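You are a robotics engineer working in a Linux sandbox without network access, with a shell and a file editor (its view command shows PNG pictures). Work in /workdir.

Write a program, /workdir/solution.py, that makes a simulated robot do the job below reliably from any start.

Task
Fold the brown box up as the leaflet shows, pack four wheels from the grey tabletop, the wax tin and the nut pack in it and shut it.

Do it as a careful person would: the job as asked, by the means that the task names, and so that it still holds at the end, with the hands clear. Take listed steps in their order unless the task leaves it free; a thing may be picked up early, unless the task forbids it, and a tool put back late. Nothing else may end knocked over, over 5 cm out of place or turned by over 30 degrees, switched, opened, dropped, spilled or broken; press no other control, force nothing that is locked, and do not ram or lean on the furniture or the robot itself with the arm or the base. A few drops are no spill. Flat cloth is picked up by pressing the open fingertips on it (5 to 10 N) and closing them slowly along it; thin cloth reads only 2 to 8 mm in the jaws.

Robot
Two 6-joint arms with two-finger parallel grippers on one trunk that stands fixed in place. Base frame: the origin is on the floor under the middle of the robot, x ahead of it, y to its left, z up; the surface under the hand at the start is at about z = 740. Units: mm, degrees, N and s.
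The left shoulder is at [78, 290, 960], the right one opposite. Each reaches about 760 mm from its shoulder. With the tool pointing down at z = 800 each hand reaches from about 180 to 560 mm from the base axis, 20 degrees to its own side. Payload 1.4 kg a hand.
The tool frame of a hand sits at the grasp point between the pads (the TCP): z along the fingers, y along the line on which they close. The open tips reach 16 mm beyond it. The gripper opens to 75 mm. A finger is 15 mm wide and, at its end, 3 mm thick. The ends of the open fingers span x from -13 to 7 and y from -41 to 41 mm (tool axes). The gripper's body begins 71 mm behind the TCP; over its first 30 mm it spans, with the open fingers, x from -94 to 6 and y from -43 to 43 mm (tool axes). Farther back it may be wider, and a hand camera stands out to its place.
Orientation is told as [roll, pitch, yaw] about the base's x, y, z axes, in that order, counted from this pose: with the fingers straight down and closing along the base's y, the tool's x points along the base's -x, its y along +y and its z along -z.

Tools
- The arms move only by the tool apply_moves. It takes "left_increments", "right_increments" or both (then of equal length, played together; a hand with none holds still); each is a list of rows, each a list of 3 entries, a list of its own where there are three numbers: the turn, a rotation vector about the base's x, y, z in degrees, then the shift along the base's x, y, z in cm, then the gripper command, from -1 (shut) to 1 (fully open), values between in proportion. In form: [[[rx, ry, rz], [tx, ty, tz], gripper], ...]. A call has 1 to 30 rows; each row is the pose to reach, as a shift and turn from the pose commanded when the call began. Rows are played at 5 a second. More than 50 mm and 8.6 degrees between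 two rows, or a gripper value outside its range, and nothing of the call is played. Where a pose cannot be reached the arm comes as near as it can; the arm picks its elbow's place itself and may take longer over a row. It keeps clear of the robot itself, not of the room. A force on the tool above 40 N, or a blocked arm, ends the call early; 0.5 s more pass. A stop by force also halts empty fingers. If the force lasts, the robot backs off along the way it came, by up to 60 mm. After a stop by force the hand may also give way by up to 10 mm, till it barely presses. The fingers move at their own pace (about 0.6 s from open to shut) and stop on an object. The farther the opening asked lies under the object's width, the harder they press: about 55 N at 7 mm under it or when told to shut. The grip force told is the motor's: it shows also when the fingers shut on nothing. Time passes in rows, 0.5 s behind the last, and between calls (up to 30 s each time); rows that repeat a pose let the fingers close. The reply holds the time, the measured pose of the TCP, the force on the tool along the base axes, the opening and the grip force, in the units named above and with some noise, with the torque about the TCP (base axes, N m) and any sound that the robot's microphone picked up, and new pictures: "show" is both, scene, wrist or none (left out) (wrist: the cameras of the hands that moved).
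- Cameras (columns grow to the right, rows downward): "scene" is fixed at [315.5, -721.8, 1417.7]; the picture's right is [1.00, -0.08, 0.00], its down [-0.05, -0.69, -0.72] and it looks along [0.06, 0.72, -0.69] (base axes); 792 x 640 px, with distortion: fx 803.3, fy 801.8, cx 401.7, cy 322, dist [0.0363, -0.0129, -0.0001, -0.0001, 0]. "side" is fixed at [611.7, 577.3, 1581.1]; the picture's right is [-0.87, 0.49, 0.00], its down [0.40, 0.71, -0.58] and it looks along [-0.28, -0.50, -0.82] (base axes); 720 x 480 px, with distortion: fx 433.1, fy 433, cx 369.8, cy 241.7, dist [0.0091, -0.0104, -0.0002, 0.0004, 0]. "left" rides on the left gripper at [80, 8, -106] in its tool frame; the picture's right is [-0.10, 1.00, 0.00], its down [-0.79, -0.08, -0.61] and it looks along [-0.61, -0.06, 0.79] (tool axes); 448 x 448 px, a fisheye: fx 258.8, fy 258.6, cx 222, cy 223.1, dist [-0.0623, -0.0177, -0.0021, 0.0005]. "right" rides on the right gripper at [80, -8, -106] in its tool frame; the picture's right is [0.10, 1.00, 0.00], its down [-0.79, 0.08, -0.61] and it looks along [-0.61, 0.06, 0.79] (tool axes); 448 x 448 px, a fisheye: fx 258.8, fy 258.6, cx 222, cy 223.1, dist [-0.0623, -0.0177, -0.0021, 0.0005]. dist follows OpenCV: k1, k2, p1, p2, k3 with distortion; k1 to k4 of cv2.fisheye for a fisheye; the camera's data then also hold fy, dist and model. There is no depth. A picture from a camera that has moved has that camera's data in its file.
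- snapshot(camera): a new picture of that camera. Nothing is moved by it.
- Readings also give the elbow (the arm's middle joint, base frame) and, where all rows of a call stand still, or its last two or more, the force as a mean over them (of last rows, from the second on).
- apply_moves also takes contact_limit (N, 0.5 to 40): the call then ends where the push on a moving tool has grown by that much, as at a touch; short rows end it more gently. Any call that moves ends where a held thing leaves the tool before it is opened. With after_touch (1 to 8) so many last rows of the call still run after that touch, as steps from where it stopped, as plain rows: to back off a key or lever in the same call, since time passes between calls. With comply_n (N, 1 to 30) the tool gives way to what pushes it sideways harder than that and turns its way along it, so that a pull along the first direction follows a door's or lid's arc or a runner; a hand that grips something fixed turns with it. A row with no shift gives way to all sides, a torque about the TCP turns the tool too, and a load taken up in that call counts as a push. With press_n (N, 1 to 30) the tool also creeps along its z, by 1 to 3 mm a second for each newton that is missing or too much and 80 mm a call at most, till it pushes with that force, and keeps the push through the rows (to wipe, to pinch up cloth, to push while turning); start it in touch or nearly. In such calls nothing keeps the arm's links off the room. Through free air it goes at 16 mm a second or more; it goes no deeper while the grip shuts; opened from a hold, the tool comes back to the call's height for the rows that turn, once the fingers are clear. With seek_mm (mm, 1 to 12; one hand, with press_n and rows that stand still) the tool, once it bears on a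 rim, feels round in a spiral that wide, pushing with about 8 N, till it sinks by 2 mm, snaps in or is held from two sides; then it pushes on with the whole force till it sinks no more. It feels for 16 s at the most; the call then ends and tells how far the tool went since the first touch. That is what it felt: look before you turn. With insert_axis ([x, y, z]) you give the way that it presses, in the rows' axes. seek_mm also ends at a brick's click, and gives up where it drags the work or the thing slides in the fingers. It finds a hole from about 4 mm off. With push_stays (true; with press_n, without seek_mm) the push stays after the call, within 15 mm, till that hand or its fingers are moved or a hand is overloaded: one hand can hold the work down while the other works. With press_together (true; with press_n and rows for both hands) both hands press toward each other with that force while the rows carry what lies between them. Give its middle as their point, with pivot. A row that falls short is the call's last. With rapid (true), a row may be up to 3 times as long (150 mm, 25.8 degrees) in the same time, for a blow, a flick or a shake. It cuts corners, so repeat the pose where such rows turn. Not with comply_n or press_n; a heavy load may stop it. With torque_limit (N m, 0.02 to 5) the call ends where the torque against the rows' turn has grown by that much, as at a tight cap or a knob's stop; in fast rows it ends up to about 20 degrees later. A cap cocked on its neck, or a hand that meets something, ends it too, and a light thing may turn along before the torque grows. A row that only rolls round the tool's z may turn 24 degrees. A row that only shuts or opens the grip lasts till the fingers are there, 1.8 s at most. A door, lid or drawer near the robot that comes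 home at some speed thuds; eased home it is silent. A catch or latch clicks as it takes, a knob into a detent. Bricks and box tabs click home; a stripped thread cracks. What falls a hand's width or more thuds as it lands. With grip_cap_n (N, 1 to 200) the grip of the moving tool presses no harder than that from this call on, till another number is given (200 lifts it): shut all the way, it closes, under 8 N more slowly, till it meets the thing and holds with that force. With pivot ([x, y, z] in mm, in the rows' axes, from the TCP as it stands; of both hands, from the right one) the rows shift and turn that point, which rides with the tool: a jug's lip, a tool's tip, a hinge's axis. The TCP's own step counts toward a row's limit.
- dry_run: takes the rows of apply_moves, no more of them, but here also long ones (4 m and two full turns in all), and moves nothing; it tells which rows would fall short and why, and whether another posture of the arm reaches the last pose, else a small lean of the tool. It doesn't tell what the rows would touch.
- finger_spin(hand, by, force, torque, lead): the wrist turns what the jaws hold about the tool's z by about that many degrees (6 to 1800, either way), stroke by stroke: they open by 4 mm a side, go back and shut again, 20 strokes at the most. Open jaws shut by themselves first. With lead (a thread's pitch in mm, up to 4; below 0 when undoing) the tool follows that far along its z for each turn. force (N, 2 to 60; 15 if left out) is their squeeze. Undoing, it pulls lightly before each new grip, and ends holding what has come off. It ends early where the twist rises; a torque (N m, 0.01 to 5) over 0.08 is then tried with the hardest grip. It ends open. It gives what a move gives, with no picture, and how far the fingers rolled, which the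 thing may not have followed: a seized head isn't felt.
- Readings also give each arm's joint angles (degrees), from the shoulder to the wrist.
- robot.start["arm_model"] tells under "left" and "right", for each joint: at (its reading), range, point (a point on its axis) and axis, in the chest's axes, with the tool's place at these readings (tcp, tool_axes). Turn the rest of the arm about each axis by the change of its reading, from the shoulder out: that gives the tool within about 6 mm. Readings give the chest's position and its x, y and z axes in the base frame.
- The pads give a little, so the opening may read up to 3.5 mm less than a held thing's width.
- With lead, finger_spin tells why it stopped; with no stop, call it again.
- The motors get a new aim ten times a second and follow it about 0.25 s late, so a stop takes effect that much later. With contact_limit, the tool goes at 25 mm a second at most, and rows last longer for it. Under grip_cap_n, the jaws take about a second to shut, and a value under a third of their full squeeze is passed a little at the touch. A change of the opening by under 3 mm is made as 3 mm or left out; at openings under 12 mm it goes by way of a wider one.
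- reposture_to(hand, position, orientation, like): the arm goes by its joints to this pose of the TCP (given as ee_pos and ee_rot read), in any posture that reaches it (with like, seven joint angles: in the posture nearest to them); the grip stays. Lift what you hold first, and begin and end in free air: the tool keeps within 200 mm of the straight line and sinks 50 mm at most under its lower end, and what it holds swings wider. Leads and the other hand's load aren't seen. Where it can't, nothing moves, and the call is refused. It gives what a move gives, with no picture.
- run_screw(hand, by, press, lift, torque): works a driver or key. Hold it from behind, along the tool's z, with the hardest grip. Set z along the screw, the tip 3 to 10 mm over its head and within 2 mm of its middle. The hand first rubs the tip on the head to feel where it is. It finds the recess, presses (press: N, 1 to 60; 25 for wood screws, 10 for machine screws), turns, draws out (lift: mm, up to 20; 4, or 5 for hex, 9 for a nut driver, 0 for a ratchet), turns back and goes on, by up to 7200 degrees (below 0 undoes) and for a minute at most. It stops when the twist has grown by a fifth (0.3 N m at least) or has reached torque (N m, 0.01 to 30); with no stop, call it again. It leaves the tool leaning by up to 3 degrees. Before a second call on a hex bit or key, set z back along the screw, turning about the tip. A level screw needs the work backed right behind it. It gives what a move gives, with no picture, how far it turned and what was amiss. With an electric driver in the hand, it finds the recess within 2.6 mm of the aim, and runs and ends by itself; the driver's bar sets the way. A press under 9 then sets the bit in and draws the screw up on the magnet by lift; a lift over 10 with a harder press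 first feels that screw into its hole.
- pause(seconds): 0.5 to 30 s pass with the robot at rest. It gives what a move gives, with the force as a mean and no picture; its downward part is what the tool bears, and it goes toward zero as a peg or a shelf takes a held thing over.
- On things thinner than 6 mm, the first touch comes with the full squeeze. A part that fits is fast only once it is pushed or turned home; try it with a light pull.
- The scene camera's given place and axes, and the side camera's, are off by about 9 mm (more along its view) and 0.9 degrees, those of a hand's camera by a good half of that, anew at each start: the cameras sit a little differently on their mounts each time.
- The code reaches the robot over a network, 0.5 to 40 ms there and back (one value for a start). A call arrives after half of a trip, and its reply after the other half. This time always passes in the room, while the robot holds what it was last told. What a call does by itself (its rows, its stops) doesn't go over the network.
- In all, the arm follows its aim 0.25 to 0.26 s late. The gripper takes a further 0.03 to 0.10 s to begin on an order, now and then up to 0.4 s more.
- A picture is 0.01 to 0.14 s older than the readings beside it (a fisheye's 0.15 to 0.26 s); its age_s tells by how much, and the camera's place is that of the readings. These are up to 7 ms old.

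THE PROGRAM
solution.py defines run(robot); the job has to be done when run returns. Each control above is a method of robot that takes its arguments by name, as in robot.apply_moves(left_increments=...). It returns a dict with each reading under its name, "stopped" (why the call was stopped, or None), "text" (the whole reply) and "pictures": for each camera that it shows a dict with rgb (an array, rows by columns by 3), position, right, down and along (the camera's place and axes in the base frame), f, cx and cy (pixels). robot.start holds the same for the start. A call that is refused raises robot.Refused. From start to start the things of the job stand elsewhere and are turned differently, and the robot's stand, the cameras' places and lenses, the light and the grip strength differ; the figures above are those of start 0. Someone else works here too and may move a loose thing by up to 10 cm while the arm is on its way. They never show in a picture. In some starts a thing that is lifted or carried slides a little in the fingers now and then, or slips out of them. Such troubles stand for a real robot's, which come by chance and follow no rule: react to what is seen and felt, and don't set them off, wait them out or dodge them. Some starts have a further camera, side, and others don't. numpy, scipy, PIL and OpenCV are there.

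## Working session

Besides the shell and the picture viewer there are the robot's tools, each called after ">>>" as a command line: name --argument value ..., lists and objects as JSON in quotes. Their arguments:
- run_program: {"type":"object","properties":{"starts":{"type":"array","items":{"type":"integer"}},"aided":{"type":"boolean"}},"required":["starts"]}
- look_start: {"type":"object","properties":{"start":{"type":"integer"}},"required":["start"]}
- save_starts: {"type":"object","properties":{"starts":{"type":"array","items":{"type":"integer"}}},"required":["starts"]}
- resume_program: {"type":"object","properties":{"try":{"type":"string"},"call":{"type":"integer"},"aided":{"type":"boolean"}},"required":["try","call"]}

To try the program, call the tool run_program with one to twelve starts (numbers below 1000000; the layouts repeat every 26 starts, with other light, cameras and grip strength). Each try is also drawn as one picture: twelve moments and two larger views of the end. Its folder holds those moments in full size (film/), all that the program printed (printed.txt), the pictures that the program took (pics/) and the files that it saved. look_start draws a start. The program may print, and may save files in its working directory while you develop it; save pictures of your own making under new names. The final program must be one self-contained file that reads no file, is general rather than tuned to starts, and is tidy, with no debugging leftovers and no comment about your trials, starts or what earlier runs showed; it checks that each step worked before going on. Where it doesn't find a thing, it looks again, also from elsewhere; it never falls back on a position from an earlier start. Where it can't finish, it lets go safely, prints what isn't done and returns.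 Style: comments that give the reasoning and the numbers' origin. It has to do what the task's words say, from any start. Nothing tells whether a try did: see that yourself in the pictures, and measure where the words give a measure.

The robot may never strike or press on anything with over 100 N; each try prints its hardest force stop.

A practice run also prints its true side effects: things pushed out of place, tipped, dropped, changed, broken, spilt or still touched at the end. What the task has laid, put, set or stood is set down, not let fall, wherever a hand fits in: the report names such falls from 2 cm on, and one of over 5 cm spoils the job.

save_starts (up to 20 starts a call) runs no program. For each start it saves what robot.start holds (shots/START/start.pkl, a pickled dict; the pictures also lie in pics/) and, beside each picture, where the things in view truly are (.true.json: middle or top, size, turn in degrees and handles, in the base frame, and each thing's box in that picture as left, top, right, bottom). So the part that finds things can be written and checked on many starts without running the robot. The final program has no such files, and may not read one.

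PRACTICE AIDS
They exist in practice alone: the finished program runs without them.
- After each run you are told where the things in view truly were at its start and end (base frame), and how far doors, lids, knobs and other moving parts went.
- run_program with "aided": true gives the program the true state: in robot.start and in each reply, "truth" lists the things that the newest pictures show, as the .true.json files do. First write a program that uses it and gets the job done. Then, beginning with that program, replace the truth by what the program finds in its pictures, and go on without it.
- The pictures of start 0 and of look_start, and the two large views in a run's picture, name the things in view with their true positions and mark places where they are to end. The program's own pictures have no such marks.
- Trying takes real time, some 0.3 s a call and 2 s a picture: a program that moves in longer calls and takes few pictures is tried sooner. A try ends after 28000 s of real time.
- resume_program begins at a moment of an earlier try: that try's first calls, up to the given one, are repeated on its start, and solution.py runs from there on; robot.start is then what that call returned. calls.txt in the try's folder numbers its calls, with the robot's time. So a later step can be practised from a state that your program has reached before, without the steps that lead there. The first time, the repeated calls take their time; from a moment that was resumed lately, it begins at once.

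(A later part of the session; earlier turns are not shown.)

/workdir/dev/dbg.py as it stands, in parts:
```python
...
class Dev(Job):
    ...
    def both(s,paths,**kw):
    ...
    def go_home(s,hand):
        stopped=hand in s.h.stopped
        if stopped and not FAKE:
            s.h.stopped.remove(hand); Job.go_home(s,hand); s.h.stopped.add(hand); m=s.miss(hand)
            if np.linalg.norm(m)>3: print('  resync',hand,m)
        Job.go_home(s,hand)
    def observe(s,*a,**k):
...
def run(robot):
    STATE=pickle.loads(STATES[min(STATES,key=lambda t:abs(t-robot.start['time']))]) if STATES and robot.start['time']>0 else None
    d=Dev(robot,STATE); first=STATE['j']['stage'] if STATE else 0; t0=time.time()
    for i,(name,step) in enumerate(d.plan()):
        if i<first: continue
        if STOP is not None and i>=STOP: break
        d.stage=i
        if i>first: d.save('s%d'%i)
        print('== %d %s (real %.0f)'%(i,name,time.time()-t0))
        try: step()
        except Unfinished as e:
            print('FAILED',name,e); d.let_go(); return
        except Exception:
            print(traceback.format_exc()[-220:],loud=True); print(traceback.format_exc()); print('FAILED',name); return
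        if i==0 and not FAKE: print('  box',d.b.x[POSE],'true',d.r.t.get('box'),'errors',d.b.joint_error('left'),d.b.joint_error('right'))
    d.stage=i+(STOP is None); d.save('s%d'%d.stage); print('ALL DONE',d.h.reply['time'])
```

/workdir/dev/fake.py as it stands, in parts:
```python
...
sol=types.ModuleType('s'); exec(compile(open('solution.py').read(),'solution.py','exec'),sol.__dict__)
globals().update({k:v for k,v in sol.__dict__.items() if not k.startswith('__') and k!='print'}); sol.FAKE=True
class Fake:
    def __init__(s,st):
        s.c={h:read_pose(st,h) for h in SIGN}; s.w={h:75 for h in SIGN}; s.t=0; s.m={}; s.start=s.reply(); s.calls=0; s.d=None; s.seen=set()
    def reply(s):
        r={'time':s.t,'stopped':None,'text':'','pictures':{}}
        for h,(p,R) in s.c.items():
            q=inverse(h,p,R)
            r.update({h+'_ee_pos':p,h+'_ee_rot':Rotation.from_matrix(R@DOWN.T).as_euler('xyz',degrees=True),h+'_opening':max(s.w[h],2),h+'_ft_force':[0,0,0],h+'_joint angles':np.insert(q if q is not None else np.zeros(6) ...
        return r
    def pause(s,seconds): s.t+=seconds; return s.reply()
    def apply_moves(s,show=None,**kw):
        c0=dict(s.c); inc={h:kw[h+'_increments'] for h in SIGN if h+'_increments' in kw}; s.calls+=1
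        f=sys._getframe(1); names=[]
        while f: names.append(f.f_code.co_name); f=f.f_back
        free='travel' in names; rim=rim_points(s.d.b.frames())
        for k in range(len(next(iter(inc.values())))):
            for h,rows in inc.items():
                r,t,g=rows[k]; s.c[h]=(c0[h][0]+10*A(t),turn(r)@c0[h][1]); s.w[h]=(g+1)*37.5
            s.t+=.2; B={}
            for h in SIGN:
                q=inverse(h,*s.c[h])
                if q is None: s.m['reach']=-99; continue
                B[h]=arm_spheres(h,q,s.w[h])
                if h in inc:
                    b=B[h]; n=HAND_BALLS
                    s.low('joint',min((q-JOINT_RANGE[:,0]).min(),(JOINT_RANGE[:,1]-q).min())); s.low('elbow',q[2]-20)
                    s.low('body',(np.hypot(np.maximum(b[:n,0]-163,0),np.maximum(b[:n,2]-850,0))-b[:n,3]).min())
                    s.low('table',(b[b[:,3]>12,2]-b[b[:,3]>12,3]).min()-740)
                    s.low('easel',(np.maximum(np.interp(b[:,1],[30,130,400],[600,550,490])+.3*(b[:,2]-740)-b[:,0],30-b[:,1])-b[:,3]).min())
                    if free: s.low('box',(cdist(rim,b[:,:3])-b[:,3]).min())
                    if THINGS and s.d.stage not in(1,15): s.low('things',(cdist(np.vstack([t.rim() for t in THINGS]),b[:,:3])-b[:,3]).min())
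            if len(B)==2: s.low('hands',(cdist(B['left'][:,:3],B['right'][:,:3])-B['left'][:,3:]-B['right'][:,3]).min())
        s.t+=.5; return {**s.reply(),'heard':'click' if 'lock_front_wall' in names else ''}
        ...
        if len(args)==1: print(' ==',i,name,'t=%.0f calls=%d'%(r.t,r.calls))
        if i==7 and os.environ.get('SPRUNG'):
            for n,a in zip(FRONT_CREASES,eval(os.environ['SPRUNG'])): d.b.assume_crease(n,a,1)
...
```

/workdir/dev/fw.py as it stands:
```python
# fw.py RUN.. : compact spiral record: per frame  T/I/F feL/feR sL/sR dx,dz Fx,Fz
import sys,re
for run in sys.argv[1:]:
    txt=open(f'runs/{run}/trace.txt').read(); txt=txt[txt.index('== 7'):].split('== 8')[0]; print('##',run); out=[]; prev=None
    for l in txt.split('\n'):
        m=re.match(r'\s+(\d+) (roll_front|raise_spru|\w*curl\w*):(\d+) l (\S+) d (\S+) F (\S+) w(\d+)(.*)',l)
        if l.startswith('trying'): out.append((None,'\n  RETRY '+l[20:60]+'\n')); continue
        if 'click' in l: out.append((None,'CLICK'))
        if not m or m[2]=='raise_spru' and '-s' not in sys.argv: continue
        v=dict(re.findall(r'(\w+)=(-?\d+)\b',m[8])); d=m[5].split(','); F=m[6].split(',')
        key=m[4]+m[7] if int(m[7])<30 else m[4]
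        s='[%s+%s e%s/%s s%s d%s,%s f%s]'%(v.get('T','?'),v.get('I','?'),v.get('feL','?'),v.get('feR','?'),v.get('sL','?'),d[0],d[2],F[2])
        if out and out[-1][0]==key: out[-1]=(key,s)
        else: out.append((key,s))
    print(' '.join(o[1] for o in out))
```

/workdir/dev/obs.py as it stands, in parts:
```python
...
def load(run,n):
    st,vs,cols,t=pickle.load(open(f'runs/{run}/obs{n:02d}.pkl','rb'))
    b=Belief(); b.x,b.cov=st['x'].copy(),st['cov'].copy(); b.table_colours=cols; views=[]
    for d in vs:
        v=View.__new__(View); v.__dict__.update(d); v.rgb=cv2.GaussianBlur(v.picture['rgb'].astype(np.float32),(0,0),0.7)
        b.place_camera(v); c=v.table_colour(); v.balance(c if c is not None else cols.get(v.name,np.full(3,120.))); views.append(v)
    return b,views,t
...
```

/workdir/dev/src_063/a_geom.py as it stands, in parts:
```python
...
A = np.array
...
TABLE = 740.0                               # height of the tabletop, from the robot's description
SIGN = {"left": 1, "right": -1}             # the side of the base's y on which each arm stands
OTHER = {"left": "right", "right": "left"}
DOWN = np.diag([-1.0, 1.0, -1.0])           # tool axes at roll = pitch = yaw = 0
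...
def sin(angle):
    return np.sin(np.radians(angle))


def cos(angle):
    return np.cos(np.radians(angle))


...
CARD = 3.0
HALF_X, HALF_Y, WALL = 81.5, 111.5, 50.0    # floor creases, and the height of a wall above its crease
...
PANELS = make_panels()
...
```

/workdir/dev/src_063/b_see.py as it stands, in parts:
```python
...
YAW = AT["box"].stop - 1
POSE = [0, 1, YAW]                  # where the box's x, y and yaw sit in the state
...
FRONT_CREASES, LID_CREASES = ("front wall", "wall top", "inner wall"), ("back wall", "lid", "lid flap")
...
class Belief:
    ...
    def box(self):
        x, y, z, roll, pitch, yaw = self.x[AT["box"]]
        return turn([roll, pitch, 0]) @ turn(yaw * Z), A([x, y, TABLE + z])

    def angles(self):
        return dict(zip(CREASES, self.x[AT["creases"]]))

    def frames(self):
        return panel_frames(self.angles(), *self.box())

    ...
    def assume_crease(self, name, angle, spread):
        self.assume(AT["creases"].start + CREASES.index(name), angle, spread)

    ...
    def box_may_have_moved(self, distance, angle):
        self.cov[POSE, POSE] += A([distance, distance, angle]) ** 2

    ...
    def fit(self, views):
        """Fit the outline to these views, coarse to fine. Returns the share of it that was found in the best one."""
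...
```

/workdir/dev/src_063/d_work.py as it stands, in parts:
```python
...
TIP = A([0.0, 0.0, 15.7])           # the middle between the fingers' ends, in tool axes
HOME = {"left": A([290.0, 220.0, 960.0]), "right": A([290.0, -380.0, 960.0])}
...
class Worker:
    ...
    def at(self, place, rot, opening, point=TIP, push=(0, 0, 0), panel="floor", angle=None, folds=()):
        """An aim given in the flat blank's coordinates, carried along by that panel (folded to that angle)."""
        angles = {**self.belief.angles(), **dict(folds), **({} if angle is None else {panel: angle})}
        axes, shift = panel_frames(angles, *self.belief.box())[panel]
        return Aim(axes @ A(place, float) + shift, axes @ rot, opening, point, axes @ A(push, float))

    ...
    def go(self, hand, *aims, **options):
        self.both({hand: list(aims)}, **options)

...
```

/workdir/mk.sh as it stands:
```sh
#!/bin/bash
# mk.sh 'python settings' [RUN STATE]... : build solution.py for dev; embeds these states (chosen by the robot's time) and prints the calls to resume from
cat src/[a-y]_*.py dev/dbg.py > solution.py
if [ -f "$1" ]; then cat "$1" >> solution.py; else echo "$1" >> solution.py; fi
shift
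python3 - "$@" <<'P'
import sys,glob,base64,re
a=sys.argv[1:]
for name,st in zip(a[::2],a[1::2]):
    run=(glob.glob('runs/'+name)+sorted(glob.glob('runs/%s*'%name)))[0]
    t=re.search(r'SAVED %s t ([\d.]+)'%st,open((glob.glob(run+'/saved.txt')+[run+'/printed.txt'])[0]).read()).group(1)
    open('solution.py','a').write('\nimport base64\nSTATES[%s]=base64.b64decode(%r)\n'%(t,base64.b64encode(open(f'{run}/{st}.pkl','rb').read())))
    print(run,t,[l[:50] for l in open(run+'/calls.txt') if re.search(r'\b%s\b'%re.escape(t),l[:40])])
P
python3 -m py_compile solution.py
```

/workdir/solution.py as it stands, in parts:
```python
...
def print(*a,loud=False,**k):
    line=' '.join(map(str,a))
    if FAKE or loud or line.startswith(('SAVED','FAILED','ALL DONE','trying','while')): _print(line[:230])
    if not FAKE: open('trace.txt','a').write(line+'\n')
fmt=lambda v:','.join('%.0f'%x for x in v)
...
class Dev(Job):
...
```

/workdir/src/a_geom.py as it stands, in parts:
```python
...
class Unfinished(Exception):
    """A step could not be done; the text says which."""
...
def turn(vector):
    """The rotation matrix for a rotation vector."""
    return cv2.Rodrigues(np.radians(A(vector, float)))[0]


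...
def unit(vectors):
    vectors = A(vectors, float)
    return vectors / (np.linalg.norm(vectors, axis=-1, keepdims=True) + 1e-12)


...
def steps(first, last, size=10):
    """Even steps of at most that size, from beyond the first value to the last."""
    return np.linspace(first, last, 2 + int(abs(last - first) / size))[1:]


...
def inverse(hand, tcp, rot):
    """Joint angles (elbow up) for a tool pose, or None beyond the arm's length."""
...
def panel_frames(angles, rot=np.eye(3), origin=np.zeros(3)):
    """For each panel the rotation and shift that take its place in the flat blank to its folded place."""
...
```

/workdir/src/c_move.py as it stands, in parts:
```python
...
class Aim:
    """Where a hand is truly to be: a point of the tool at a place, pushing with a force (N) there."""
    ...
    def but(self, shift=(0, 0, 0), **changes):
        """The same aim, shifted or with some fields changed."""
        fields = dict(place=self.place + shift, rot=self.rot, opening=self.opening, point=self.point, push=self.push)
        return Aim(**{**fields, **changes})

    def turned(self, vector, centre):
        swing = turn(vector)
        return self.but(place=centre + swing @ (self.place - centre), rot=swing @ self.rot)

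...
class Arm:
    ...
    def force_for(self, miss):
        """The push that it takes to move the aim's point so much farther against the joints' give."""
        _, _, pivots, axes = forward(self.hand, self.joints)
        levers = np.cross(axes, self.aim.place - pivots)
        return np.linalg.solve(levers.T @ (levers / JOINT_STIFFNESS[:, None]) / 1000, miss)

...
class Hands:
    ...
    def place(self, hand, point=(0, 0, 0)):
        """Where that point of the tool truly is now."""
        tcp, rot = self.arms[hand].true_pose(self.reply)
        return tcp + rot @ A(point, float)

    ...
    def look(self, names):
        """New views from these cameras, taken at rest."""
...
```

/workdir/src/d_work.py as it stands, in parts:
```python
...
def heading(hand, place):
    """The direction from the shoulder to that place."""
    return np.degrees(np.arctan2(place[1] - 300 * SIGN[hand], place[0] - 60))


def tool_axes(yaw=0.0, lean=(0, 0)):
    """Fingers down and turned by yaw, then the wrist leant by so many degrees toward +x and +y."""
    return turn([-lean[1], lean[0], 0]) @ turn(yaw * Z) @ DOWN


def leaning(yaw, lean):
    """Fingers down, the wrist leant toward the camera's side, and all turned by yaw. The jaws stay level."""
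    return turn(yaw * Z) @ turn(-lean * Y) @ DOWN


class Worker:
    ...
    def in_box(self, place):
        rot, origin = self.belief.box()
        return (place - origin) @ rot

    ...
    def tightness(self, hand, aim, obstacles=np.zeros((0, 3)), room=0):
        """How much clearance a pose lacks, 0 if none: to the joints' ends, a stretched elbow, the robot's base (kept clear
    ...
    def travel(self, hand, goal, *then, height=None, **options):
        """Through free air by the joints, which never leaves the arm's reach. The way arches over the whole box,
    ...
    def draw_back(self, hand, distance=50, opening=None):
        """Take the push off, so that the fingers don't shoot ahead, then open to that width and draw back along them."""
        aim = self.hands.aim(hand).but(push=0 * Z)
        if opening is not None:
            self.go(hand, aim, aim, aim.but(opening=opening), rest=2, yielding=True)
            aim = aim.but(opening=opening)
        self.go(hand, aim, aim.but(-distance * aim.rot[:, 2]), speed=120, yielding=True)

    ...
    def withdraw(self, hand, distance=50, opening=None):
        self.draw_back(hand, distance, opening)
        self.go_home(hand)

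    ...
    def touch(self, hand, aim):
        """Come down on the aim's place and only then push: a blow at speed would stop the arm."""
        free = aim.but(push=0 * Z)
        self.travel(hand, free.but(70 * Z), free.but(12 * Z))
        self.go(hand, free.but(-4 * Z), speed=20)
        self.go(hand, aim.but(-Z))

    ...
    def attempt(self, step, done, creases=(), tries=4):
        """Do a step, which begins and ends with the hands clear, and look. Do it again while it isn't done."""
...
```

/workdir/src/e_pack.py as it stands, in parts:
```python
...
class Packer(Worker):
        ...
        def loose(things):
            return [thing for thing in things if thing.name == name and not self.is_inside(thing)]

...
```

```bash
cd /workdir && for r in runs/063_* runs/059_*; do echo -n "$(grep 'inside' $r/trace.txt | awk -F"\\\\('" '{printf "%d", NF-1}') "; done; echo; cat > src/f_fold.py <<'EOF'


# ---------------------------------------------------------------- folding
# A crease keeps a little under 0.6 of the angle at which it was held, and resists with about 2 N mm for each mm of
# its length. The angles and pushes below follow from that, and from the blank's and the fingers' sizes.

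# Places for the box (x, y, yaw). By the arm model, each step's poses lie within the joints' ranges there, and keep
# the hands clear of each other, the robot's base and the leaflet.
WORK_PLACE = (385, -55, 0)          # a hand at each side
FRONT_PLACE = (430, -70, -50)       # the front wall faces the left hand
BACK_EARS_PLACE = (345, -85, 0)
REGRIP_PLACE = (350, 15, -50)       # the left wrist's range allows both of its holds on the front wall
LID_PLACE = (365, 0, -80)           # from here on the lid points at the right hand
WING_PLACES = {"right": (490, -27, -112), "left": (450, -15, -127)}
FLAP_PLACE = (385, -15, -75)
PACKING_PLACE = (370, -20, -40)     # the lid points away from both hands' ways into the box
SHUTTING_PLACE = (425, -25, -116)

HOLD = 16.0                         # N on the floor panel; twice what it takes to fold a wall
WRIST_TILT = {"left": 28, "right": 14}      # toward the robot: lets the wrist lean far over the box
DOUBLE_WALL = 10.0                  # thickness of the rolled front wall, with the ears in it
WALL_MIDDLE, WALL_OUTSIDE, WALL_TOP = -HALF_X + CARD, -HALF_X - CARD / 2, WALL + CARD       # its x and z in the box frame


def easy_axes(hand, place, outward):
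    """Fingers down and the wrist leant outward, and also toward the shoulder where the arm would else be stretched."""
    inward = unit([60 - place[0], 300 * SIGN[hand] - place[1]])
    for lean in range(0, 50, 5):
        rot = tool_axes(0, lean * inward + [0, SIGN[hand] * outward])
        joints = inverse(hand, place - rot @ TIP, rot)
        if joints is not None and joints[2] > 45:
            break
    return rot


class Folder(Worker):
    """Folds the box. Places are given in the flat blank's coordinates, and follow the panel that they are on."""

    def press(self, hand, x, y, force=HOLD):
        """Hold the box down with the lower edge of the shut fingers' ends."""
        spot = self.at((x, y, CARD), DOWN, 0, push=-force * Z)
        rot = easy_axes(hand, spot.place, 22)
        self.touch(hand, spot.but(rot=rot, point=TIP_EDGE if rot[2, 0] < 0 else TIP - 13 * X))

    def braced(self, hand, *aims, hold=-HOLD * Z, **options):
        """Move one hand while the other, which holds the box, leans against its push."""
        holder = self.hands.aim(OTHER[hand])
        paths = {hand: list(aims)}
        if hold is not None:
            paths[OTHER[hand]] = [holder.but(push=hold - aim.push * [1, 1, 0]) for aim in aims]
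        self.both(paths, **options)

    def follow(self, hand, aims, most=14, ways=(1, 1, 1), **options):
        """Go through the aims against springy card, adding to their push what each miss shows to be lacking, along
        those of the base's axes that are given. It adds 2 N at a time, so that card that yields is not overrun."""
        extra = np.zeros(3)
        for aim in aims:
            for _ in range(4):
                push = aim.push + extra
                push *= min(1, most / (np.linalg.norm(push) + 1e-9))
                self.braced(hand, aim.but(push=push), yielding=True, **options)
                miss = self.miss(hand) * ways
                extra = push - aim.push + np.clip(0.7 * self.hands.arms[hand].force_for(miss) * ways, -2, 2)
                if np.linalg.norm(miss) < 6:
                    break

    def check_hold(self, hand, what, thickness=CARD):
        """The pads give, so the opening reads less than the card's thickness; on nothing it reads 0."""
        if not 0.3 * thickness < self.opening(hand) < thickness + 3:
            raise Unfinished(f"the {hand} hand does not hold the {what}")

    def relax(self, hand, push=0 * Z):
        """Take the place where the hand has come to rest as its aim, so that it no longer strains the box."""
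        aim = self.hands.aim(hand)
        self.go(hand, aim.but(place=self.hands.place(hand, aim.point), push=push))

    def pinch(self, hand, what, thickness=CARD, relax=True, force=200):
        """Shut the jaws on card. Under a cap on their force they take twice as long."""
        self.go(hand, self.hands.aim(hand).but(opening=0), rest=3 if force > 55 else 6, grip_cap_n=force, yielding=True)
        self.check_hold(hand, what, thickness)
        if relax:
            self.relax(hand)

    def roll(self, hand, crease, end, push=-3 * Z, **options):
        """Swing the pinched card about its crease. The slight push keeps the crease on the table."""
        (axes, shift), start = self.belief.frames()[crease], self.angle(crease)
        axis, pivot = axes @ PANELS[crease].axis, axes @ PANELS[crease].pivot + shift
        aim = self.hands.aim(hand).but(push=push)
        self.go(hand, *[aim.turned(axis * (angle - start), pivot) for angle in steps(start, end)], **options)
        self.check_hold(hand, crease)
        self.belief.assume_crease(crease, end, 3)

    # ----- moving the box

    def is_near(self, pose, within=(18, 18, 5)):
        return (np.abs(self.belief.x[POSE] - pose) < within).all()

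    def lifting_place(self):
        """Where the right hand reaches the flat blank's back ear and also, clear of the robot's base, the middle of its
        side. Sliding doesn't turn the blank, and each degree of yaw swings those points 2.3 mm outward."""
        yaw = self.belief.x[YAW]
        return A([368 - 2.26 * yaw, -45, yaw])

    def carry_box(self, hand, pose, push=0 * Z):
        """Slide the box to that x, y and yaw with the hand that holds it."""
        change = pose - self.belief.x[POSE]
        aim, middle = self.hands.aim(hand).but(push=push), self.belief.box()[1]
        path = [aim.turned(change[2] * share * Z, middle).but(share * change * [1, 1, 0]) for share in steps(0, 1, 0.13)]
        self.go(hand, *path, rest=1)
        self.belief.x[POSE] += change

    def drag_blank(self):
        """The open fingertips hold better on the card than the card on the table (friction 0.7), so they can slide it.
        The hand and its lean are chosen so that the elbow stays well bent: a stretched arm can't keep up a push."""
        middle, goal = self.at((55, 0, CARD), DOWN, 75).place, self.lifting_place()     # about the centre of its weight
        way = goal - self.belief.x[POSE]

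        def spot(hand, lean):
            return Aim(middle, leaning(heading(hand, middle + way / 2), lean), 75, TIP_EDGE, -9 * Z)

        def cost(choice):
            hand, lean = choice
            ends = spot(hand, lean), spot(hand, lean).but(way)
            return lean / 5 + sum(self.tightness(hand, end) + np.linalg.norm(end.place - HOME[hand]) / 50 for end in ends)

        hand, lean = min(((hand, lean) for hand in SIGN for lean in (15, 25, 35)), key=cost)
        self.touch(hand, spot(hand, lean))
        self.carry_box(hand, goal, 9 * (0.7 * unit(way) - Z))
        self.relax(hand, -9 * Z)
        self.withdraw(hand)

    def tip_box(self, hand, angle, x):
        """Pitch the box about a line across it, by the pinched wall. Returns the aims that lower it again."""
        aim = self.hands.aim(hand).but(push=0 * Z)
        aims = [aim.turned(self.way(Y) * a, self.at((x, 0, 0), DOWN, 0).place) for a in np.linspace(0, angle, 4)]
        self.go(hand, *aims, rest=1)
        return aims[::-1]

    def hold_front(self, flipped, y, height=16, lean=0, force=30):
        """The double front wall is a rigid handle for the whole box, though a hard squeeze works its tabs loose.
        The wrist's range lets the left hand hold it at yaws of 60 to -55 degrees, and flipped at -20 to -200."""
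        grip = self.at((WALL_MIDDLE, y, height), tool_axes(90 if flipped else -90, (0, lean)), 40)
        self.travel("left", grip.but(70 * Z), grip.but(40 * Z), height=125)
        self.go("left", grip)
        self.pinch("left", "front wall", DOUBLE_WALL, force=force)

    def leave_front(self):
        self.withdraw("left", 70, 35)

    def take_box_to(self, pose):
        """Bring the box there and go on holding it, with the full squeeze that the work on the lid needs."""
        if self.belief.x[YAW] > -30:
            self.hold_front(False, 25)
            self.carry_box("left", REGRIP_PLACE)
            self.leave_front()
            self.observe(["left"])
        self.hold_front(True, -68, force=200)
        self.carry_box("left", pose)
        self.observe(["right"])

    def bear_down(self):
        """The hand on the front wall presses as if on the floor panel behind it."""
        aim, spot = self.hands.aim("left"), self.at((-35, -25, 16), DOWN, 0).place
        self.go("left", aim.but(place=spot, point=(spot - aim.tcp) @ aim.rot, push=-HOLD * Z))

    def move_box(self, pose):
        """With the fingers' ends above what lies in the box; lightly, since up there a squeeze bends the wall's top."""
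        self.hold_front(True, -30, 33, force=20)
        self.carry_box("left", pose)
        self.withdraw("left", 60, 35)

    # ----- the sides

    def side_pinch(self, side, angle, opening, x=0, depth=25, tilt=None):
        """The fingers astride a side wall, their ends so far down from its upper edge."""
        s = SIGN[side]
        rot = turn(-s * 90 * X) @ turn(-(WRIST_TILT[side] if tilt is None else tilt) * Y) @ DOWN
        return self.at((x, s * (HALF_Y + WALL - depth), CARD / 2), rot, opening, panel=side + " side", angle=angle)

    def take_side(self, side, **where):
        """The jaws open 16 mm to each side of the card, and the lower finger keeps 6 mm off the table."""
        self.travel(side, self.side_pinch(side, None, 36, depth=-25, **where))
        astride = self.side_pinch(side, None, 36, **where)
        self.go(side, astride.but(max(0, TABLE + 6 - astride.lowest) * Z), speed=40)
        self.pinch(side, side + " side")

    def hold_right_side(self):
        """Pinch the right side, and slide the box to the work place by it."""
        self.take_side("right")
        if not self.is_near(WORK_PLACE):
            self.roll("right", "right side", 85, 0 * Z)
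            self.carry_box("right", WORK_PLACE)
            self.observe(["left"])

    def return_to_work_place(self):
        if not self.is_near(WORK_PLACE, (40, 40, 12)):
            self.hold_right_side()
            self.withdraw("right", opening=30)
            self.observe(SIGN)

    def set_side(self, side):
        """At 140 degrees the wall's ears touch the floor panel. Held there for 8 s, it keeps 82."""
        self.roll(side, side + " side", 140, rest=40)
        self.roll(side, side + " side", 85, 0 * Z)
        self.withdraw(side, opening=30)
        self.belief.assume_crease(side + " side", 82, 3)

    def lift_back_ear(self):
        """No finger gets under flat card. But a finger's corner, pushed on the cut edge of the small back ear, lifts it
        by friction: 5.5 N is enough for that and too little to jump the edge. Lifted to 48 degrees, the ear keeps 20."""
        rot = turn(14.6 * Z) @ turn(12 * X) @ turn(-5 * Y) @ DOWN        # one corner of one finger leads
        edge, out = A([124.2, -154, 0]), A([0.447, -0.894, 0])          # the middle and the normal of the ear's bevel

        def on_ear(gap, push, angle=0, rise=0):
            aim = self.at(edge + gap * out, DOWN, 40, TIP_EDGE - 20 * Y, push, "right back ear", angle)
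            return aim.but(rise * Z, rot=self.way(rot))

        self.travel("right", on_ear(10, 0 * Z, rise=40), on_ear(6, 0 * Z, rise=8))
        self.go("right", on_ear(3, -Z), speed=25)
        self.go("right", on_ear(-3, -5.5 * out - Z), speed=10)
        lifting = [on_ear(-3, -5.5 * out + Z * min(2, angle / 12), angle, 1.5 + min(4, angle / 6)) for angle in steps(0, 48, 8)]
        self.go("right", *lifting, speed=50, rest=8)
        self.go("right", self.hands.aim("right").but(self.way([6, -25, -5]), push=0 * Z))
        self.belief.assume_crease("right back ear", 20, 8)

    def raise_right_side(self):
        """The lower finger goes under the raised ear. Shutting the jaws on it swings the side up; rolled on to
        90 degrees, the side keeps half of that, which is enough to take it by its middle."""
        def under_ear(y, z, opening=55):
            return self.at((104, y, z), turn(45 * X) @ DOWN, opening, TIP_EDGE - opening / 2 * Y)

        self.travel("right", under_ear(-178, 30), under_ear(-170, 6), height=40)
        self.go("right", under_ear(-146, 5), speed=30)
        self.go("right", under_ear(-142, 7, 40), self.side_pinch("right", 45, 0, 111, 22, 0), speed=30, yielding=True)
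        self.pinch("right", "right back ear")
        self.belief.assume_crease("right side", 45, 6)
        self.withdraw("left")
        self.roll("right", "right side", 90, rest=8)
        self.roll("right", "right side", 50, 0 * Z)
        self.draw_back("right", opening=30)
        self.belief.assume_crease("right side", 45, 6)
        self.belief.assume_crease("right back ear", 5, 8)

    def fold_right_side(self):
        if self.angle("right side") < 25:       # too flat to be taken between the jaws
            self.attempt(self.drag_blank, lambda: self.is_near(self.lifting_place(), (18, 35, 1)))
            self.press("left", 0, 20)
            if self.angle("right back ear") < 15:
                self.lift_back_ear()
            self.raise_right_side()
            self.observe(["right"], ("right side",))
        self.hold_right_side()
        self.set_side("right")

    def raise_left_side(self):
        """The right hand tips the blank's front up, by 34 mm where the left hand's lower finger is to get under the
        left side. Lowered again, the side comes to lie on that finger."""
        def under_side(y, z):
            return self.at((-45, y, z), DOWN, 75, TIP_EDGE + 37.5 * Y).but(rot=self.side_pinch("left", 45, 0).rot)

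        self.hold_right_side()
        lower = self.tip_box("right", 10, 150)
        self.travel("left", under_side(215, 60), under_side(190, 7))
        self.go("left", under_side(140, 6))
        self.go("right", *lower)
        self.go("left", self.side_pinch("left", 45, 0, -35), speed=30, yielding=True)
        self.pinch("left", "left side")
        self.withdraw("right", opening=30)
        self.belief.assume_crease("left side", 45, 6)

    def fold_left_side(self):
        if self.angle("left side") < 25:
            self.raise_left_side()
        else:
            self.take_side("left")
        self.set_side("left")

    # ----- the ears

    def fold_ear(self, side, end):
        """The inner finger sweeps the ear round, then the jaws fold it nearly flat against its wall, so that it keeps
        a right angle and the front or back wall can come up outside it. The other hand holds the box down."""
        s, name = SIGN[side], f"{side} {end} ear"
        ahead = 1 if end == "back" else -1
        if end == "front":
            self.return_to_work_place()
        elif not self.is_near(BACK_EARS_PLACE, (25, 25, 8)):
            self.hold_front(False, 25)
            self.carry_box("left", BACK_EARS_PLACE)
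            self.leave_front()
            self.observe(SIGN)
        rot = self.side_pinch(side, None, 0, tilt=10 if end == "back" else 5).rot

        def against(angle, opening, gap=0, force=0):
            # A finger touches the ear's upper edge 15 mm behind its end, with its straight or its sloping side.
            # Nearer the crease than 40 mm, it would fold the softened wall instead.
            point = (TIP_EDGE[0] if end == "back" else -28, -s * (opening / 2 + 2), TIP[2] - 15)
            reach = np.interp(angle, [90, 140], [40, 44 if end == "back" else 50])
            aim = self.at((ahead * (78.5 + reach), s * 159, -2 - gap), DOWN, opening, point, panel=name, angle=angle)
            return aim.but(rot=rot, push=self.way(-ahead * force * sin(angle) * X))

        def closing(angle, force=0):
            # The jaws span the ear and its wall, and only at the end does the outer finger come to bear on the wall.
            return against(angle, min(70, 6 + 42 * sin(angle) + (162 - angle)), 0, force)

        start = self.angle(name)
        self.press(OTHER[side], 10, -s * 50, 10)
        self.travel(side, against(start, 70, 12).but(45 * Z), against(start, 70, 12), height=130)
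        self.go(side, *[closing(angle, 1.5) for angle in steps(start, 162)], speed=80, rest=25, yielding=True)
        self.go(side, *map(closing, steps(162, 80)), speed=120, yielding=True)
        self.go(side, self.hands.aim(side).but(45 * Z), speed=120)
        self.belief.assume_crease(name, 86, 6)
        self.withdraw(OTHER[side])
        self.go_home(side)

    # ----- the front wall
    # Its three creases keep too little to be folded one by one. So the left hand, once under the flat wall,
    # stays on it till it is rolled over the ears. "Bend" is the sum of the wall top's and the inner wall's angles.

    def bend(self):
        return self.angle("wall top") + self.angle("inner wall")

    def is_rolled(self):
        """Let go, the wall stays rolled only with its tabs caught; else it springs back to a bend of 105 at the most."""
        return self.bend() > 150

    def assume_front_wall_rolled(self):
        for name, angle in (("front wall", 90), ("wall top", 80), ("inner wall", 100), ("right side", 88), ("left side", 88)):
            self.belief.assume_crease(name, angle, 2)

    def on_front_flap(self, wall, top, inner, lean, opening, force, reach):
        """The left hand's farther fingertip on the outside of the inner wall, with the three creases at these angles."""
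        axes, shift = panel_frames(dict(zip(FRONT_CREASES, (wall, top, inner))))["inner wall"]
        corner = np.interp(wall + top + inner, [160, 200], [3, 0])      # first the finger's back touches, later its pad
        return self.at(axes @ A([-reach, 25, 0]) + shift, tool_axes(-90, (-lean, 0)), opening,
                       (0, opening / 2 + corner, TIP[2]), force * axes[:, 2])

    def curling(self, bend, wall=90, effort=1):
        """The farther fingertip curls the wall top and the inner wall over by so much in all, while the nearer one
        comes to lie outside the front wall. Lean and spare opening keep that one from landing on the wall's top."""
        top, reach = min(max(bend - 15, bend / 2), 98), np.interp(bend, [24, 60], [167, 173])       # the first crease yields first
        lean = min(45, np.interp(bend, [20, 45, 80, 105, 125], [45, 35, 25, 14, 0]) + 90 - wall)
        moment, spare = np.interp(bend, [0, 45, 80, 120], [0, 330, 330, 300]), np.interp(bend, [30, 84, 112], [30, 14, 0])
        tip = self.on_front_flap(wall, top, bend - top, lean, 0, 0, reach)
        span = (tip.place - self.at((-HALF_X, 0, CARD / 2), DOWN, 0).place) @ self.way([sin(wall), 0, cos(wall)]) + CARD / 2
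        aim = self.on_front_flap(wall, top, bend - top, lean, span / sin(wall + lean) + spare, effort * moment / (reach - 135), reach)
        return aim.but(push=aim.push + self.way(X) * max(0, 3.5 - aim.push @ self.way(X)))        # 3.5 N keep the front wall up

    def hold_for_front_wall(self):
        """Held a little beyond upright, the right side's edge is a stop for the front wall."""
        if not self.is_near(FRONT_PLACE, (40, 40, 12)):
            self.return_to_work_place()
        self.take_side("right", x=15, tilt=-20)
        self.roll("right", "right side", 93, 0 * Z)
        self.carry_box("right", FRONT_PLACE)
        self.observe(["left"])

    def raise_front_wall(self):
        """The right hand tips the box, so that the left fingers get under the flat wall and can push it up."""
        held = self.hands.aim("right")
        self.tip_box("right", 9, 150)
        low = self.at((-155, 25, 14), tool_axes(-90, (-45, 0)), 0)
        self.travel("left", low.but(self.way([-50, 0, 60])), low.but(self.way([-45, 0, 3])))
        self.go("left", low)
        under = self.on_front_flap(14, 7, 6, 45, 0, 2.5, 152)
        self.both({"right": [held.but(push=-5 * Z - under.push * [1, 1, 0])], "left": [under]}, speed=40)
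        self.braced("left", under)
        self.braced("left", *[self.on_front_flap(angle, 8, 7, 45, max(0, angle - 45), 3.5, 158) for angle in steps(14, 88)])
        for name, angle in (("front wall", 89), ("wall top", 6), ("inner wall", 5), ("left front ear", 90), ("right front ear", 90)):
            self.belief.assume_crease(name, angle, 3)
        self.belief.box_may_have_moved(6, 2)
        self.belief.fit(self.hands.look([*self.fixed_cameras, "left"]))

    def raise_sprung_wall(self, bend):
        """A wall that has sprung half way back is taken between the jaws as it stands."""
        wall = self.angle("front wall")
        first = self.curling(bend - 10, wall).but(push=0 * Z)
        first = first.but(opening=min(75, first.opening + 12))
        self.travel("left", first.but(-50 * first.rot[:, 2]), height=125)
        self.go("left", first)
        self.follow("left", [self.curling(bend, angle, 0) for angle in steps(wall, 90)])

    def roll_front_wall(self, start):
        """Curl the wall over from that bend on, slide the jaws down astride it, and squeeze it together."""
        def astride(opening, height, down, lean=0):
            return self.at((WALL_OUTSIDE, 25, height), tool_axes(-90, (0, lean)), opening, (0, -opening / 2, TIP[2]), (2, 0, -down))

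        self.belief.assume_crease("right side", 93, 2)
        self.roll("right", "right side", 89, -5 * Z)        # the inner wall has to pass between the sides
        self.follow("left", [self.curling(bend) for bend in range(24, 61, 12) if bend > start])
        # From here on a harder push inward would only bend the ears into the inner wall's way.
        self.follow("left", [self.curling(bend) for bend in range(72, 121, 12) if bend > start - 12], ways=Z)
        self.follow("left", [astride(36, 24, 10), astride(31, 19, 8)], most=18, ways=Z)
        # The sloping wall bears the hand up till it is nearly upright. The lean makes room for the right hand.
        for opening, down, lean in ((24, 6, 0), (17, 4, 0), (12, 3, 0), (12, 3, 24), (0, 2, 24)):
            self.braced("left", astride(max(opening, 9), 20, down, lean).but(opening=opening), yielding=True, rest=2)
        self.check_hold("left", "front wall", DOUBLE_WALL)
        self.assume_front_wall_rolled()
        self.relax("left", -2 * Z)
        self.withdraw("right", opening=30)

    def lock_front_wall(self):
        """The right hand presses on the wall's top while the left jaws hold the tabs over their slots. They click
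        in at about 22 N once the jaws let the inner wall slide; if not, the jaws squeeze them into line again.
        It takes both hands' push, each well under the 40 N stop, to seat them so deep that the wall can be a handle."""
        self.observe(["right"])
        top = self.at((WALL_MIDDLE, -90, WALL_TOP), tool_axes(0, (0, -10)), 0, TIP - 3 * X, -27 * Z)
        felt = self.in_box(self.hands.place("left", TIP))[0]        # the wall's middle; its inner edge stands highest
        beside = self.at((felt + 2, 45, WALL_TOP), tool_axes(-90, (0, 24)), 0, TIP_EDGE)
        self.go("left", self.hands.aim("left"), grip_cap_n=7, rest=4, yielding=True)
        self.touch("right", top)
        for opening, force in ((14, 27), (0, 29), (14, 31), (0, 27), (14, 33)):
            self.go("right", top.but(push=-force * Z), rest=2, yielding=True)
            self.go("left", self.hands.aim("left").but(opening=opening), grip_cap_n=30, rest=5, yielding=True)
            if self.hands.clicks:
                break
        self.draw_back("left", 55, 30)
        if self.hands.clicks:
            self.go("left", beside.but(14 * Z))
            self.go("left", beside.but(-3 * Z), speed=20)
            self.go("left", beside.but(push=-28 * Z), rest=15, yielding=True)
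        self.withdraw("left", 40)
        self.withdraw("right", 30)

    def fold_front_wall(self):
        if self.is_rolled():
            self.hold_front(False, 25, lean=24)
        else:
            bend, self.hands.clicks = self.bend(), 0
            self.hold_for_front_wall()
            if self.angle("front wall") < 25:
                self.raise_front_wall()
            else:
                self.raise_sprung_wall(bend)
            self.roll_front_wall(bend)
        self.lock_front_wall()

    # ----- the lid

    def flap_pinch(self, opening, wall, flap, tilt=20, push=(0, 0, 0)):
        """The right hand's fingers astride the flap's free edge, 22 mm deep; the push is given in the lid's axes."""
        along, across = A([-cos(tilt), sin(tilt), 0]), A([-sin(tilt), -cos(tilt), 0])
        folds = {"back wall": wall, "lid flap": flap}
        aim = self.at((303, -10, CARD / 2), np.c_[across, np.cross(along, across), along], opening, panel="lid flap", folds=folds)
        return aim.but(push=self.way(turn(-wall * Y) @ A(push, float)))

    def raise_lid(self):
        """Tipping the box lifts the lid's end to where it can be pinched. A pull along the lid keeps its own crease
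        straight, so that only the back wall's folds. Under the lid's weight the wall then rests at 35 degrees."""
        tip = 21
        self.take_box_to(LID_PLACE)
        lower = self.tip_box("left", -tip, -HALF_X)
        edge = self.at((-HALF_X, 0, 0), DOWN, 0).place
        first = self.flap_pinch(75, -3, 12).turned(self.way(Y) * -tip, edge)
        self.travel("right", first.but(-60 * first.rot[:, 2]), first, height=200)
        self.pinch("right", "lid flap")
        holding = [self.flap_pinch(0, wall, 12).turned(self.way(Y) * (wall - tip), edge) for wall in (tip / 3, 2 * tip / 3, tip)]
        self.both({"left": lower[1:], "right": holding})
        self.bear_down()
        raising = [self.flap_pinch(0, wall, 18 - wall / 3, push=(4, 0, 1.8)) for wall in steps(tip, 91)]
        self.go("right", *raising, speed=100, rest=25, yielding=True)
        self.go("right", *[self.flap_pinch(0, wall, 0) for wall in steps(91, 42)], speed=100, yielding=True)
        for name, angle, spread in (("back wall", 35, 5), ("lid", 0, 3), ("lid flap", 0, 5)):
            self.belief.assume_crease(name, angle, spread)
        self.withdraw("right", 50, 40)
        self.leave_front()

    def fold_wing(self, side):
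        """The fingers come along the crease from the lid's free end, so that a roll of the wrist folds the wing; to
        suit the wrist they lift the lid to 55 degrees. The wing has to keep a right angle to pass inside its side."""
        s, name, tilt = SIGN[side], side + " lid wing", 10
        along, across = A([-cos(tilt), -s * sin(tilt), 0]), A([sin(tilt), -s * cos(tilt), 0])

        def astride(angle, opening, folds):
            return self.at((247, s * 132, CARD / 2), np.c_[across, np.cross(along, across), along], opening, TIP_EDGE,
                           panel=name, angle=angle, folds=folds)

        def rolling(first, last):
            return [astride(angle, 0, {"back wall": 55}) for angle in steps(first, last)]

        self.take_box_to(WING_PLACES[side])
        self.bear_down()
        start = max(30 if side == "right" else 8, self.angle(name))       # as flat as the wrist's range allows
        first = astride(start, 70, {}).but(rot=astride(start, 70, {"back wall": 53, "lid": 0}).rot)
        self.travel("right", first.but(-95 * first.rot[:, 2]), first, height=280)
        self.pinch("right", name, relax=False)
        self.go("right", *rolling(start, 160), rest=40, yielding=True)
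        self.check_hold("right", name)
        self.go("right", *rolling(160, 90), yielding=True)
        self.belief.assume_crease(name, 90, 4)
        self.withdraw("right", 70, 30)
        self.leave_front()

    def fold_flap(self):
        """The flap is left at about 70 degrees: its spring against the front wall is what will hold the lid shut."""
        self.take_box_to(FLAP_PLACE)
        self.bear_down()
        wall, start = self.angle("back wall"), max(5, self.angle("lid flap"))
        first = self.flap_pinch(50, wall, start, 40)
        self.travel("right", first.but(-60 * first.rot[:, 2]), first, height=280)
        self.pinch("right", "lid flap", relax=False)
        folding = [self.flap_pinch(0, max(wall - angle / 3, 32), angle, 40) for angle in steps(start, 125)]
        self.go("right", *folding, rest=20, yielding=True)
        self.check_hold("right", "lid flap")
        self.go("right", self.flap_pinch(0, wall, 70, 40), yielding=True)
        self.belief.assume_crease("lid flap", 71, 5)
        self.withdraw("right", 60, 30)
        self.leave_front()

    def shut_lid(self):
        """The right fingers push the lid over, 75 mm from its crease. The left fingers hold the box by the front wall's
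        top edge; when the flap meets them they stand up, and guide it in behind the wall like a shoehorn."""
        def shoehorn(lean):
            return self.at((WALL_OUTSIDE, -45, WALL_TOP), tool_axes(180, (-lean, 0)), 30, TIP - 7 * X, -20 * Z)

        def on_lid(wall, lid, force, gap=0):
            aim = self.at((PANELS["lid"].pivot[0] + 75, 55, -gap), DOWN, 0, TIP - 3 * X, force * Z, "lid", lid, {"back wall": wall})
            lean = np.interp(wall + lid, [33, 90, 180], [78, 52, 25])       # from under the open lid to on top of the shut one
            return aim.but(rot=self.way(turn(12 * Z) @ tool_axes(90, (lean, 0))))

        self.touch("left", shoehorn(35))
        wall, lid = self.angle("back wall"), self.angle("lid")
        first = on_lid(wall, lid, 0, 15)
        self.travel("right", first.but(-90 * first.rot[:, 2]), first, height=110)
        self.go("right", *[on_lid(wall + share * (90 - wall), lid, 2.7 * share) for share in steps(0, 1, 0.17)])
        # At 63 degrees the flap's edge is just above the front wall, at 80 well down behind it.
        closing = [on_lid(90, angle, min(4.5, 2.5 + angle / 15)) for angle in (15, 30, 40, 48, 56, 63) if angle > lid]
        self.follow("right", closing, most=9, hold=None)
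        self.go("left", *map(shoehorn, (25, 15, 5, -2)), rest=2)
        self.follow("right", [on_lid(90, 74, 5)], most=9, hold=None)
        self.go("right", on_lid(90, 80, 7))
        self.go("left", shoehorn(15), shoehorn(35))
        self.go("left", shoehorn(35).but(self.way([-25, 0, 12]), push=0 * Z))
        self.withdraw("left", 40)
        self.go("right", on_lid(90, 90, 14), rest=25)
        for name, angle, spread in (("back wall", 88, 3), ("lid", 92, 3), ("lid flap", 88, 2)):
            self.belief.assume_crease(name, angle, spread)
        self.withdraw("right", 60)
EOF
cp dev/dbg.py dev/dbg_063.py; sed -i "s/first=STATE\['j'\]\['stage'\] if STATE else 0/first=STATE['j']['stage']-('laid' not in STATE['j']) if STATE else 0/; s/'tried_grips','carried'))/'tried_grips','carried'))/" dev/dbg.py
sed -i 's/s.d.stage not in(1,15)/s.d.stage not in(1,14)/; s/if i==7 and/if i==6 and/; s/^class Fake:/class Fake:\n    Refused=KeyError/' dev/fake.py; sed -i "s/'== 7'/'fold and lock'/; s/split('== 8')/split('right back ear in')/" dev/fw.py
./mk.sh 'Dev.trace=1' && python3 dev/fake.py '[20]' > dev/new.txt 2>&1; tail -42 dev/new.txt | cut -c1-110 | grep -v inside; awk 'length>140' src/*.py | wc -l
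```

```text
01234456 0123456 0123456 0123456 0123456 0123456 0123456 012345556 0123456 01234456 0123456 01234456  0 0123456 0123456 0123456 01223456 0123456 01234556 0123456 0123456   
 == 7 fold the right back ear in t=486 calls=219
 == 8 fold the left back ear in t=556 calls=246
 == 9 raise the back wall and the lid t=594 calls=261
    relax:1440 ['left'] {'body': 9}
    raise_lid:1820 ['right'] {'joint': 3}
    bear_down:1529 ['left'] {'body': -4}
    leave_front:1513 ['left'] {'body': 2}
 == 10 fold the right wing t=685 calls=297
    bear_down:1529 ['left'] {'table': 0}
    leave_front:1513 ['left'] {'joint': 4}
 == 11 fold the left wing t=757 calls=322
    fold_wing:1850 ['right'] {'joint': 3}
 == 12 fold the lid's flap t=827 calls=346
    bear_down:1529 ['left'] {'body': 8}
 == 13 turn the box for packing t=888 calls=369
 == 14 pack the wheels, the wax tin and the nut pack t=916 calls=381
   wheel 374,299 0,0,20 -> 362,-89 -40
   wheel 450,240 0,350,20 -> 311,-46 -40
   wheel 410,400 0,20,20 -> 436,0 -40
   wheel 290,240 0,310,20 -> 386,42 -40
   wax tin 335,-410 0,340,20 -> 351,-4 50
   nut pack 435,-410 0,-16,20 -> 399,-44 50
 == 15 turn the box for shutting t=1141 calls=481
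    carry_box:1474 ['left'] {'things': -3}
    move_box:1535 ['left'] {'things': 5}
    move_box:1535 ['left'] {'things': 5}
    move_box:1535 ['left'] {'joint': 4}
 == 16 shut the lid t=1171 calls=493
    shut_lid:1886 ['left'] {'table': 3}
    shut_lid:1889 ['right'] {'joint': 3, 'box': 2}
    shut_lid:1894 ['left'] {'things': 7}
    shut_lid:1897 ['left'] {'table': -5}
    shut_lid:1898 ['left'] {'easel': 0}
    shut_lid:1899 ['left'] {'easel': -3}
 t=1221 calls=518
3
```

```bash
cd /workdir && sed 's/^    def apply_moves(s,show=None,\*\*kw):/    def apply_moves(s,show=None,**kw):\n        LOG.append((sys._getframe(1),kw)[1])/; s/^class Fake:/LOG=[]\nclass Fake:/' dev/fake.py > dev/fake_log.py && echo "pickle.dump(LOG,open(os.environ['OUT'],'wb'))" >> dev/fake_log.py && OUT=dev/l_new.pkl python3 dev/fake_log.py '[20]' >/dev/null && cp solution.py dev/keep.py && cat dev/src_063/[a-y]_*.py dev/dbg_063.py > solution.py && OUT=dev/l_old.pkl python3 dev/fake_log.py '[20]' > /dev/null; cp dev/keep.py solution.py; python3 - <<'E'
import pickle,numpy as np
a,b=[pickle.load(open(f'/workdir/dev/l_{n}.pkl','rb')) for n in('old','new')]
print(len(a),len(b)); worst=0
for i,(x,y) in enumerate(zip(a,b)):
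    assert x.keys()==y.keys(),(i,x.keys(),y.keys())
    for k in x:
        if 'incr' in k:
            f=lambda r:np.array([[*p,*q,g] for p,q,g in r]); d=np.abs(f(x[k])-f(y[k])).max()
            if d>1e-3: print(i,k,d)
        else: assert x[k]==y[k]
E
cat > dev/t17.py <<'E'
import sys; sys.argv=['x','[]']; exec(open('dev/fake.py').read())
for start in range(26):
    T=[t for f in glob.glob(f'shots/{start}/pics/*.true.json') for t in json.load(open(f))['things'] if t['name']=='brown box'][0]
    r=Fake(pickle.load(open(f'shots/{start}/start.pkl','rb'))); d=r.d=sol.Dev(r); THINGS=[]; d.stage=2
    for h in SIGN: d.go_home(h)
    d.b.x[POSE]=[*T['centre'][:2],T['yaw']+90]
    if d.is_near(d.lifting_place(),(18,35,1)): continue
    info=[]; touch=d.touch; d.touch=lambda h,a:(info.append((h,round(np.degrees(np.arccos(-a.rot[2,2]))),round(inverse(h,a.tcp,a.rot)[2]))),touch(h,a)); rel=d.relax
    d.relax=lambda h,p:(info.append(round(inverse(h,d.h.aim(h).tcp,d.h.aim(h).rot)[2])),rel(h,p)); p=fmt(d.b.x[POSE]); d.drag_blank(); print(start,p,info)
E
python3 dev/t17.py | cut -c1-100; awk 'length>140' src/*.py
```

```text
518 518
361 right_increments 0.004888419076201078
364 left_increments 0.004883767999672273
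365 left_increments 0.005558935355178818
366 left_increments 0.005558935355189476
367 right_increments 0.008762350721404744
368 right_increments 0.008762350721237766
376 left_increments 0.03004327409530455
377 left_increments 0.004885683649331396
378 left_increments 0.004882239502013164
379 right_increments 0.004885812881093465
380 right_increments 0.005012695592427008
381 left_increments 0.004885683649263228
382 left_increments 0.004882239501990071
383 right_increments 0.005919528513572914
384 right_increments 0.005012695592836458
385 left_increments 0.004882034499428367
396 left_increments 0.00488702109555561
397 left_increments 0.004885683649263228
398 left_increments 0.004882239501898589
399 right_increments 0.0059195285135273945
400 right_increments 0.005012695592950145
401 left_increments 0.004882034499451127
412 left_increments 0.004883429829375174
413 left_increments 0.004885683649308692
414 left_increments 0.004882239501898589
415 right_increments 0.005919528513618322
416 right_increments 0.005012695592631289
417 left_increments 0.004882034499451016
428 left_increments 0.036395531913051116
429 left_increments 0.04164544296014849
430 left_increments 0.004882239501966978
431 right_increments 0.005919528513663952
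432 right_increments 0.005012695592744976
433 left_increments 0.004882034499428256
444 left_increments 0.036465412349873105
445 left_increments 0.04171012759882098
446 left_increments 0.0048822395020122755
447 right_increments 0.005919528513504635
448 right_increments 0.005012695592563787
449 right_increments 0.004882375138640871
460 right_increments 0.004883329491690347
461 left_increments 0.004885683649285988
462 left_increments 0.004882239501966978
463 right_increments 0.005919510785474813
464 right_increments 0.0050126896311217806
465 right_increments 0.004882375138618
476 right_increments 0.004883787672019579
477 left_increments 0.004885683649308692
478 left_increments 0.004882239501943886
479 right_increments 0.005919510785520332
480 right_increments 0.005012689631508138
488 left_increments 0.004889219585448856
489 left_increments 0.004885564952041954
490 left_increments 0.004883256390690427
491 right_increments 0.043128477067723714
492 right_increments 0.04489506298354229
493 left_increments 0.004886012648637417
496 right_increments 0.042585018977963074
510 left_increments 0.0048824450290343435
    relax:1440 ['left'] {'table': -6}
0 312,-48,0 [('left', 15, 81), 65]
    relax:1440 ['left'] {'table': 2}
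1 322,-38,9 [('left', 15, 84), 75]
    relax:1440 ['right'] {'table': 6}
3 352,-44,-14 [('right', 15, 97), 82]
    carry_box:1474 ['left'] {'table': 5}
    relax:1440 ['left'] {'table': -1}
4 436,-60,14 [('left', 25, 62), 97]
    relax:1440 ['left'] {'table': -7}
5 439,23,-8 [('left', 15, 55), 55]
6 414,-73,12 [('right', 15, 78), 95]
    relax:1440 ['right'] {'table': 7}
7 331,-49,-15 [('right', 15, 103), 82]
    relax:1440 ['left'] {'table': -16}
    drag_blank:1495 ['left'] {'table': 4}
8 381,33,-24 [('left', 25, 96), 62]
    relax:1440 ['right'] {'table': 5}
9 359,-108,-24 [('right', 15, 107), 78]
    relax:1440 ['right'] {'table': 8}
10 379,-74,-13 [('right', 15, 94), 83]
    relax:1440 ['left'] {'table': -10}
    drag_blank:1495 ['left'] {'table': 4}
11 392,13,3 [('left', 15, 75), 68]
12 305,-173,-4 [('right', 15, 125), 87]
    relax:1440 ['left'] {'table': 4}
14 385,-47,3 [('left', 15, 59), 68]
    relax:1440 ['left'] {'table': 2}
15 314,-47,12 [('left', 15, 85), 78]
    relax:1440 ['right'] {'table': 5}
16 301,-27,-16 [('right', 15, 106), 81]
    relax:1440 ['left'] {'table': -8}
17 313,-52,-4 [('left', 15, 79), 60]
    relax:1440 ['left'] {'table': -1}
18 318,-8,1 [('left', 15, 91), 66]
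    relax:1440 ['left'] {'table': -2}
19 355,39,6 [('left', 15, 93), 72]
    relax:1440 ['right'] {'table': 4}
21 349,-30,-17 [('right', 15, 95), 81]
22 453,-149,-13 [('right', 15, 80), 83]
    relax:1440 ['left'] {'table': -20}
    drag_blank:1495 ['left'] {'table': 2}
23 374,26,-32 [('left', 25, 95), 53]
    relax:1440 ['right'] {'table': 3}
25 392,-140,0 [('right', 15, 98), 89]
        cover = A([sum(cv2.matchTemplate(np.pad(card, rim), silhouette(self.angles(), turn((yaw + more) * Z), middle, view.eye), cv2.TM_CCORR)
                call[hand + "_increments"] = [[turn_vector(r @ rot.T).tolist(), ((p - tcp) / 10).tolist(), float(np.clip(w / 37.5 - 1, -1, 1))]
            failed = sum(np.linalg.norm(old.place - grip.place) < 15 and np.linalg.norm(old.rot - grip.rot) < 0.4 for old in self.tried_grips)
```

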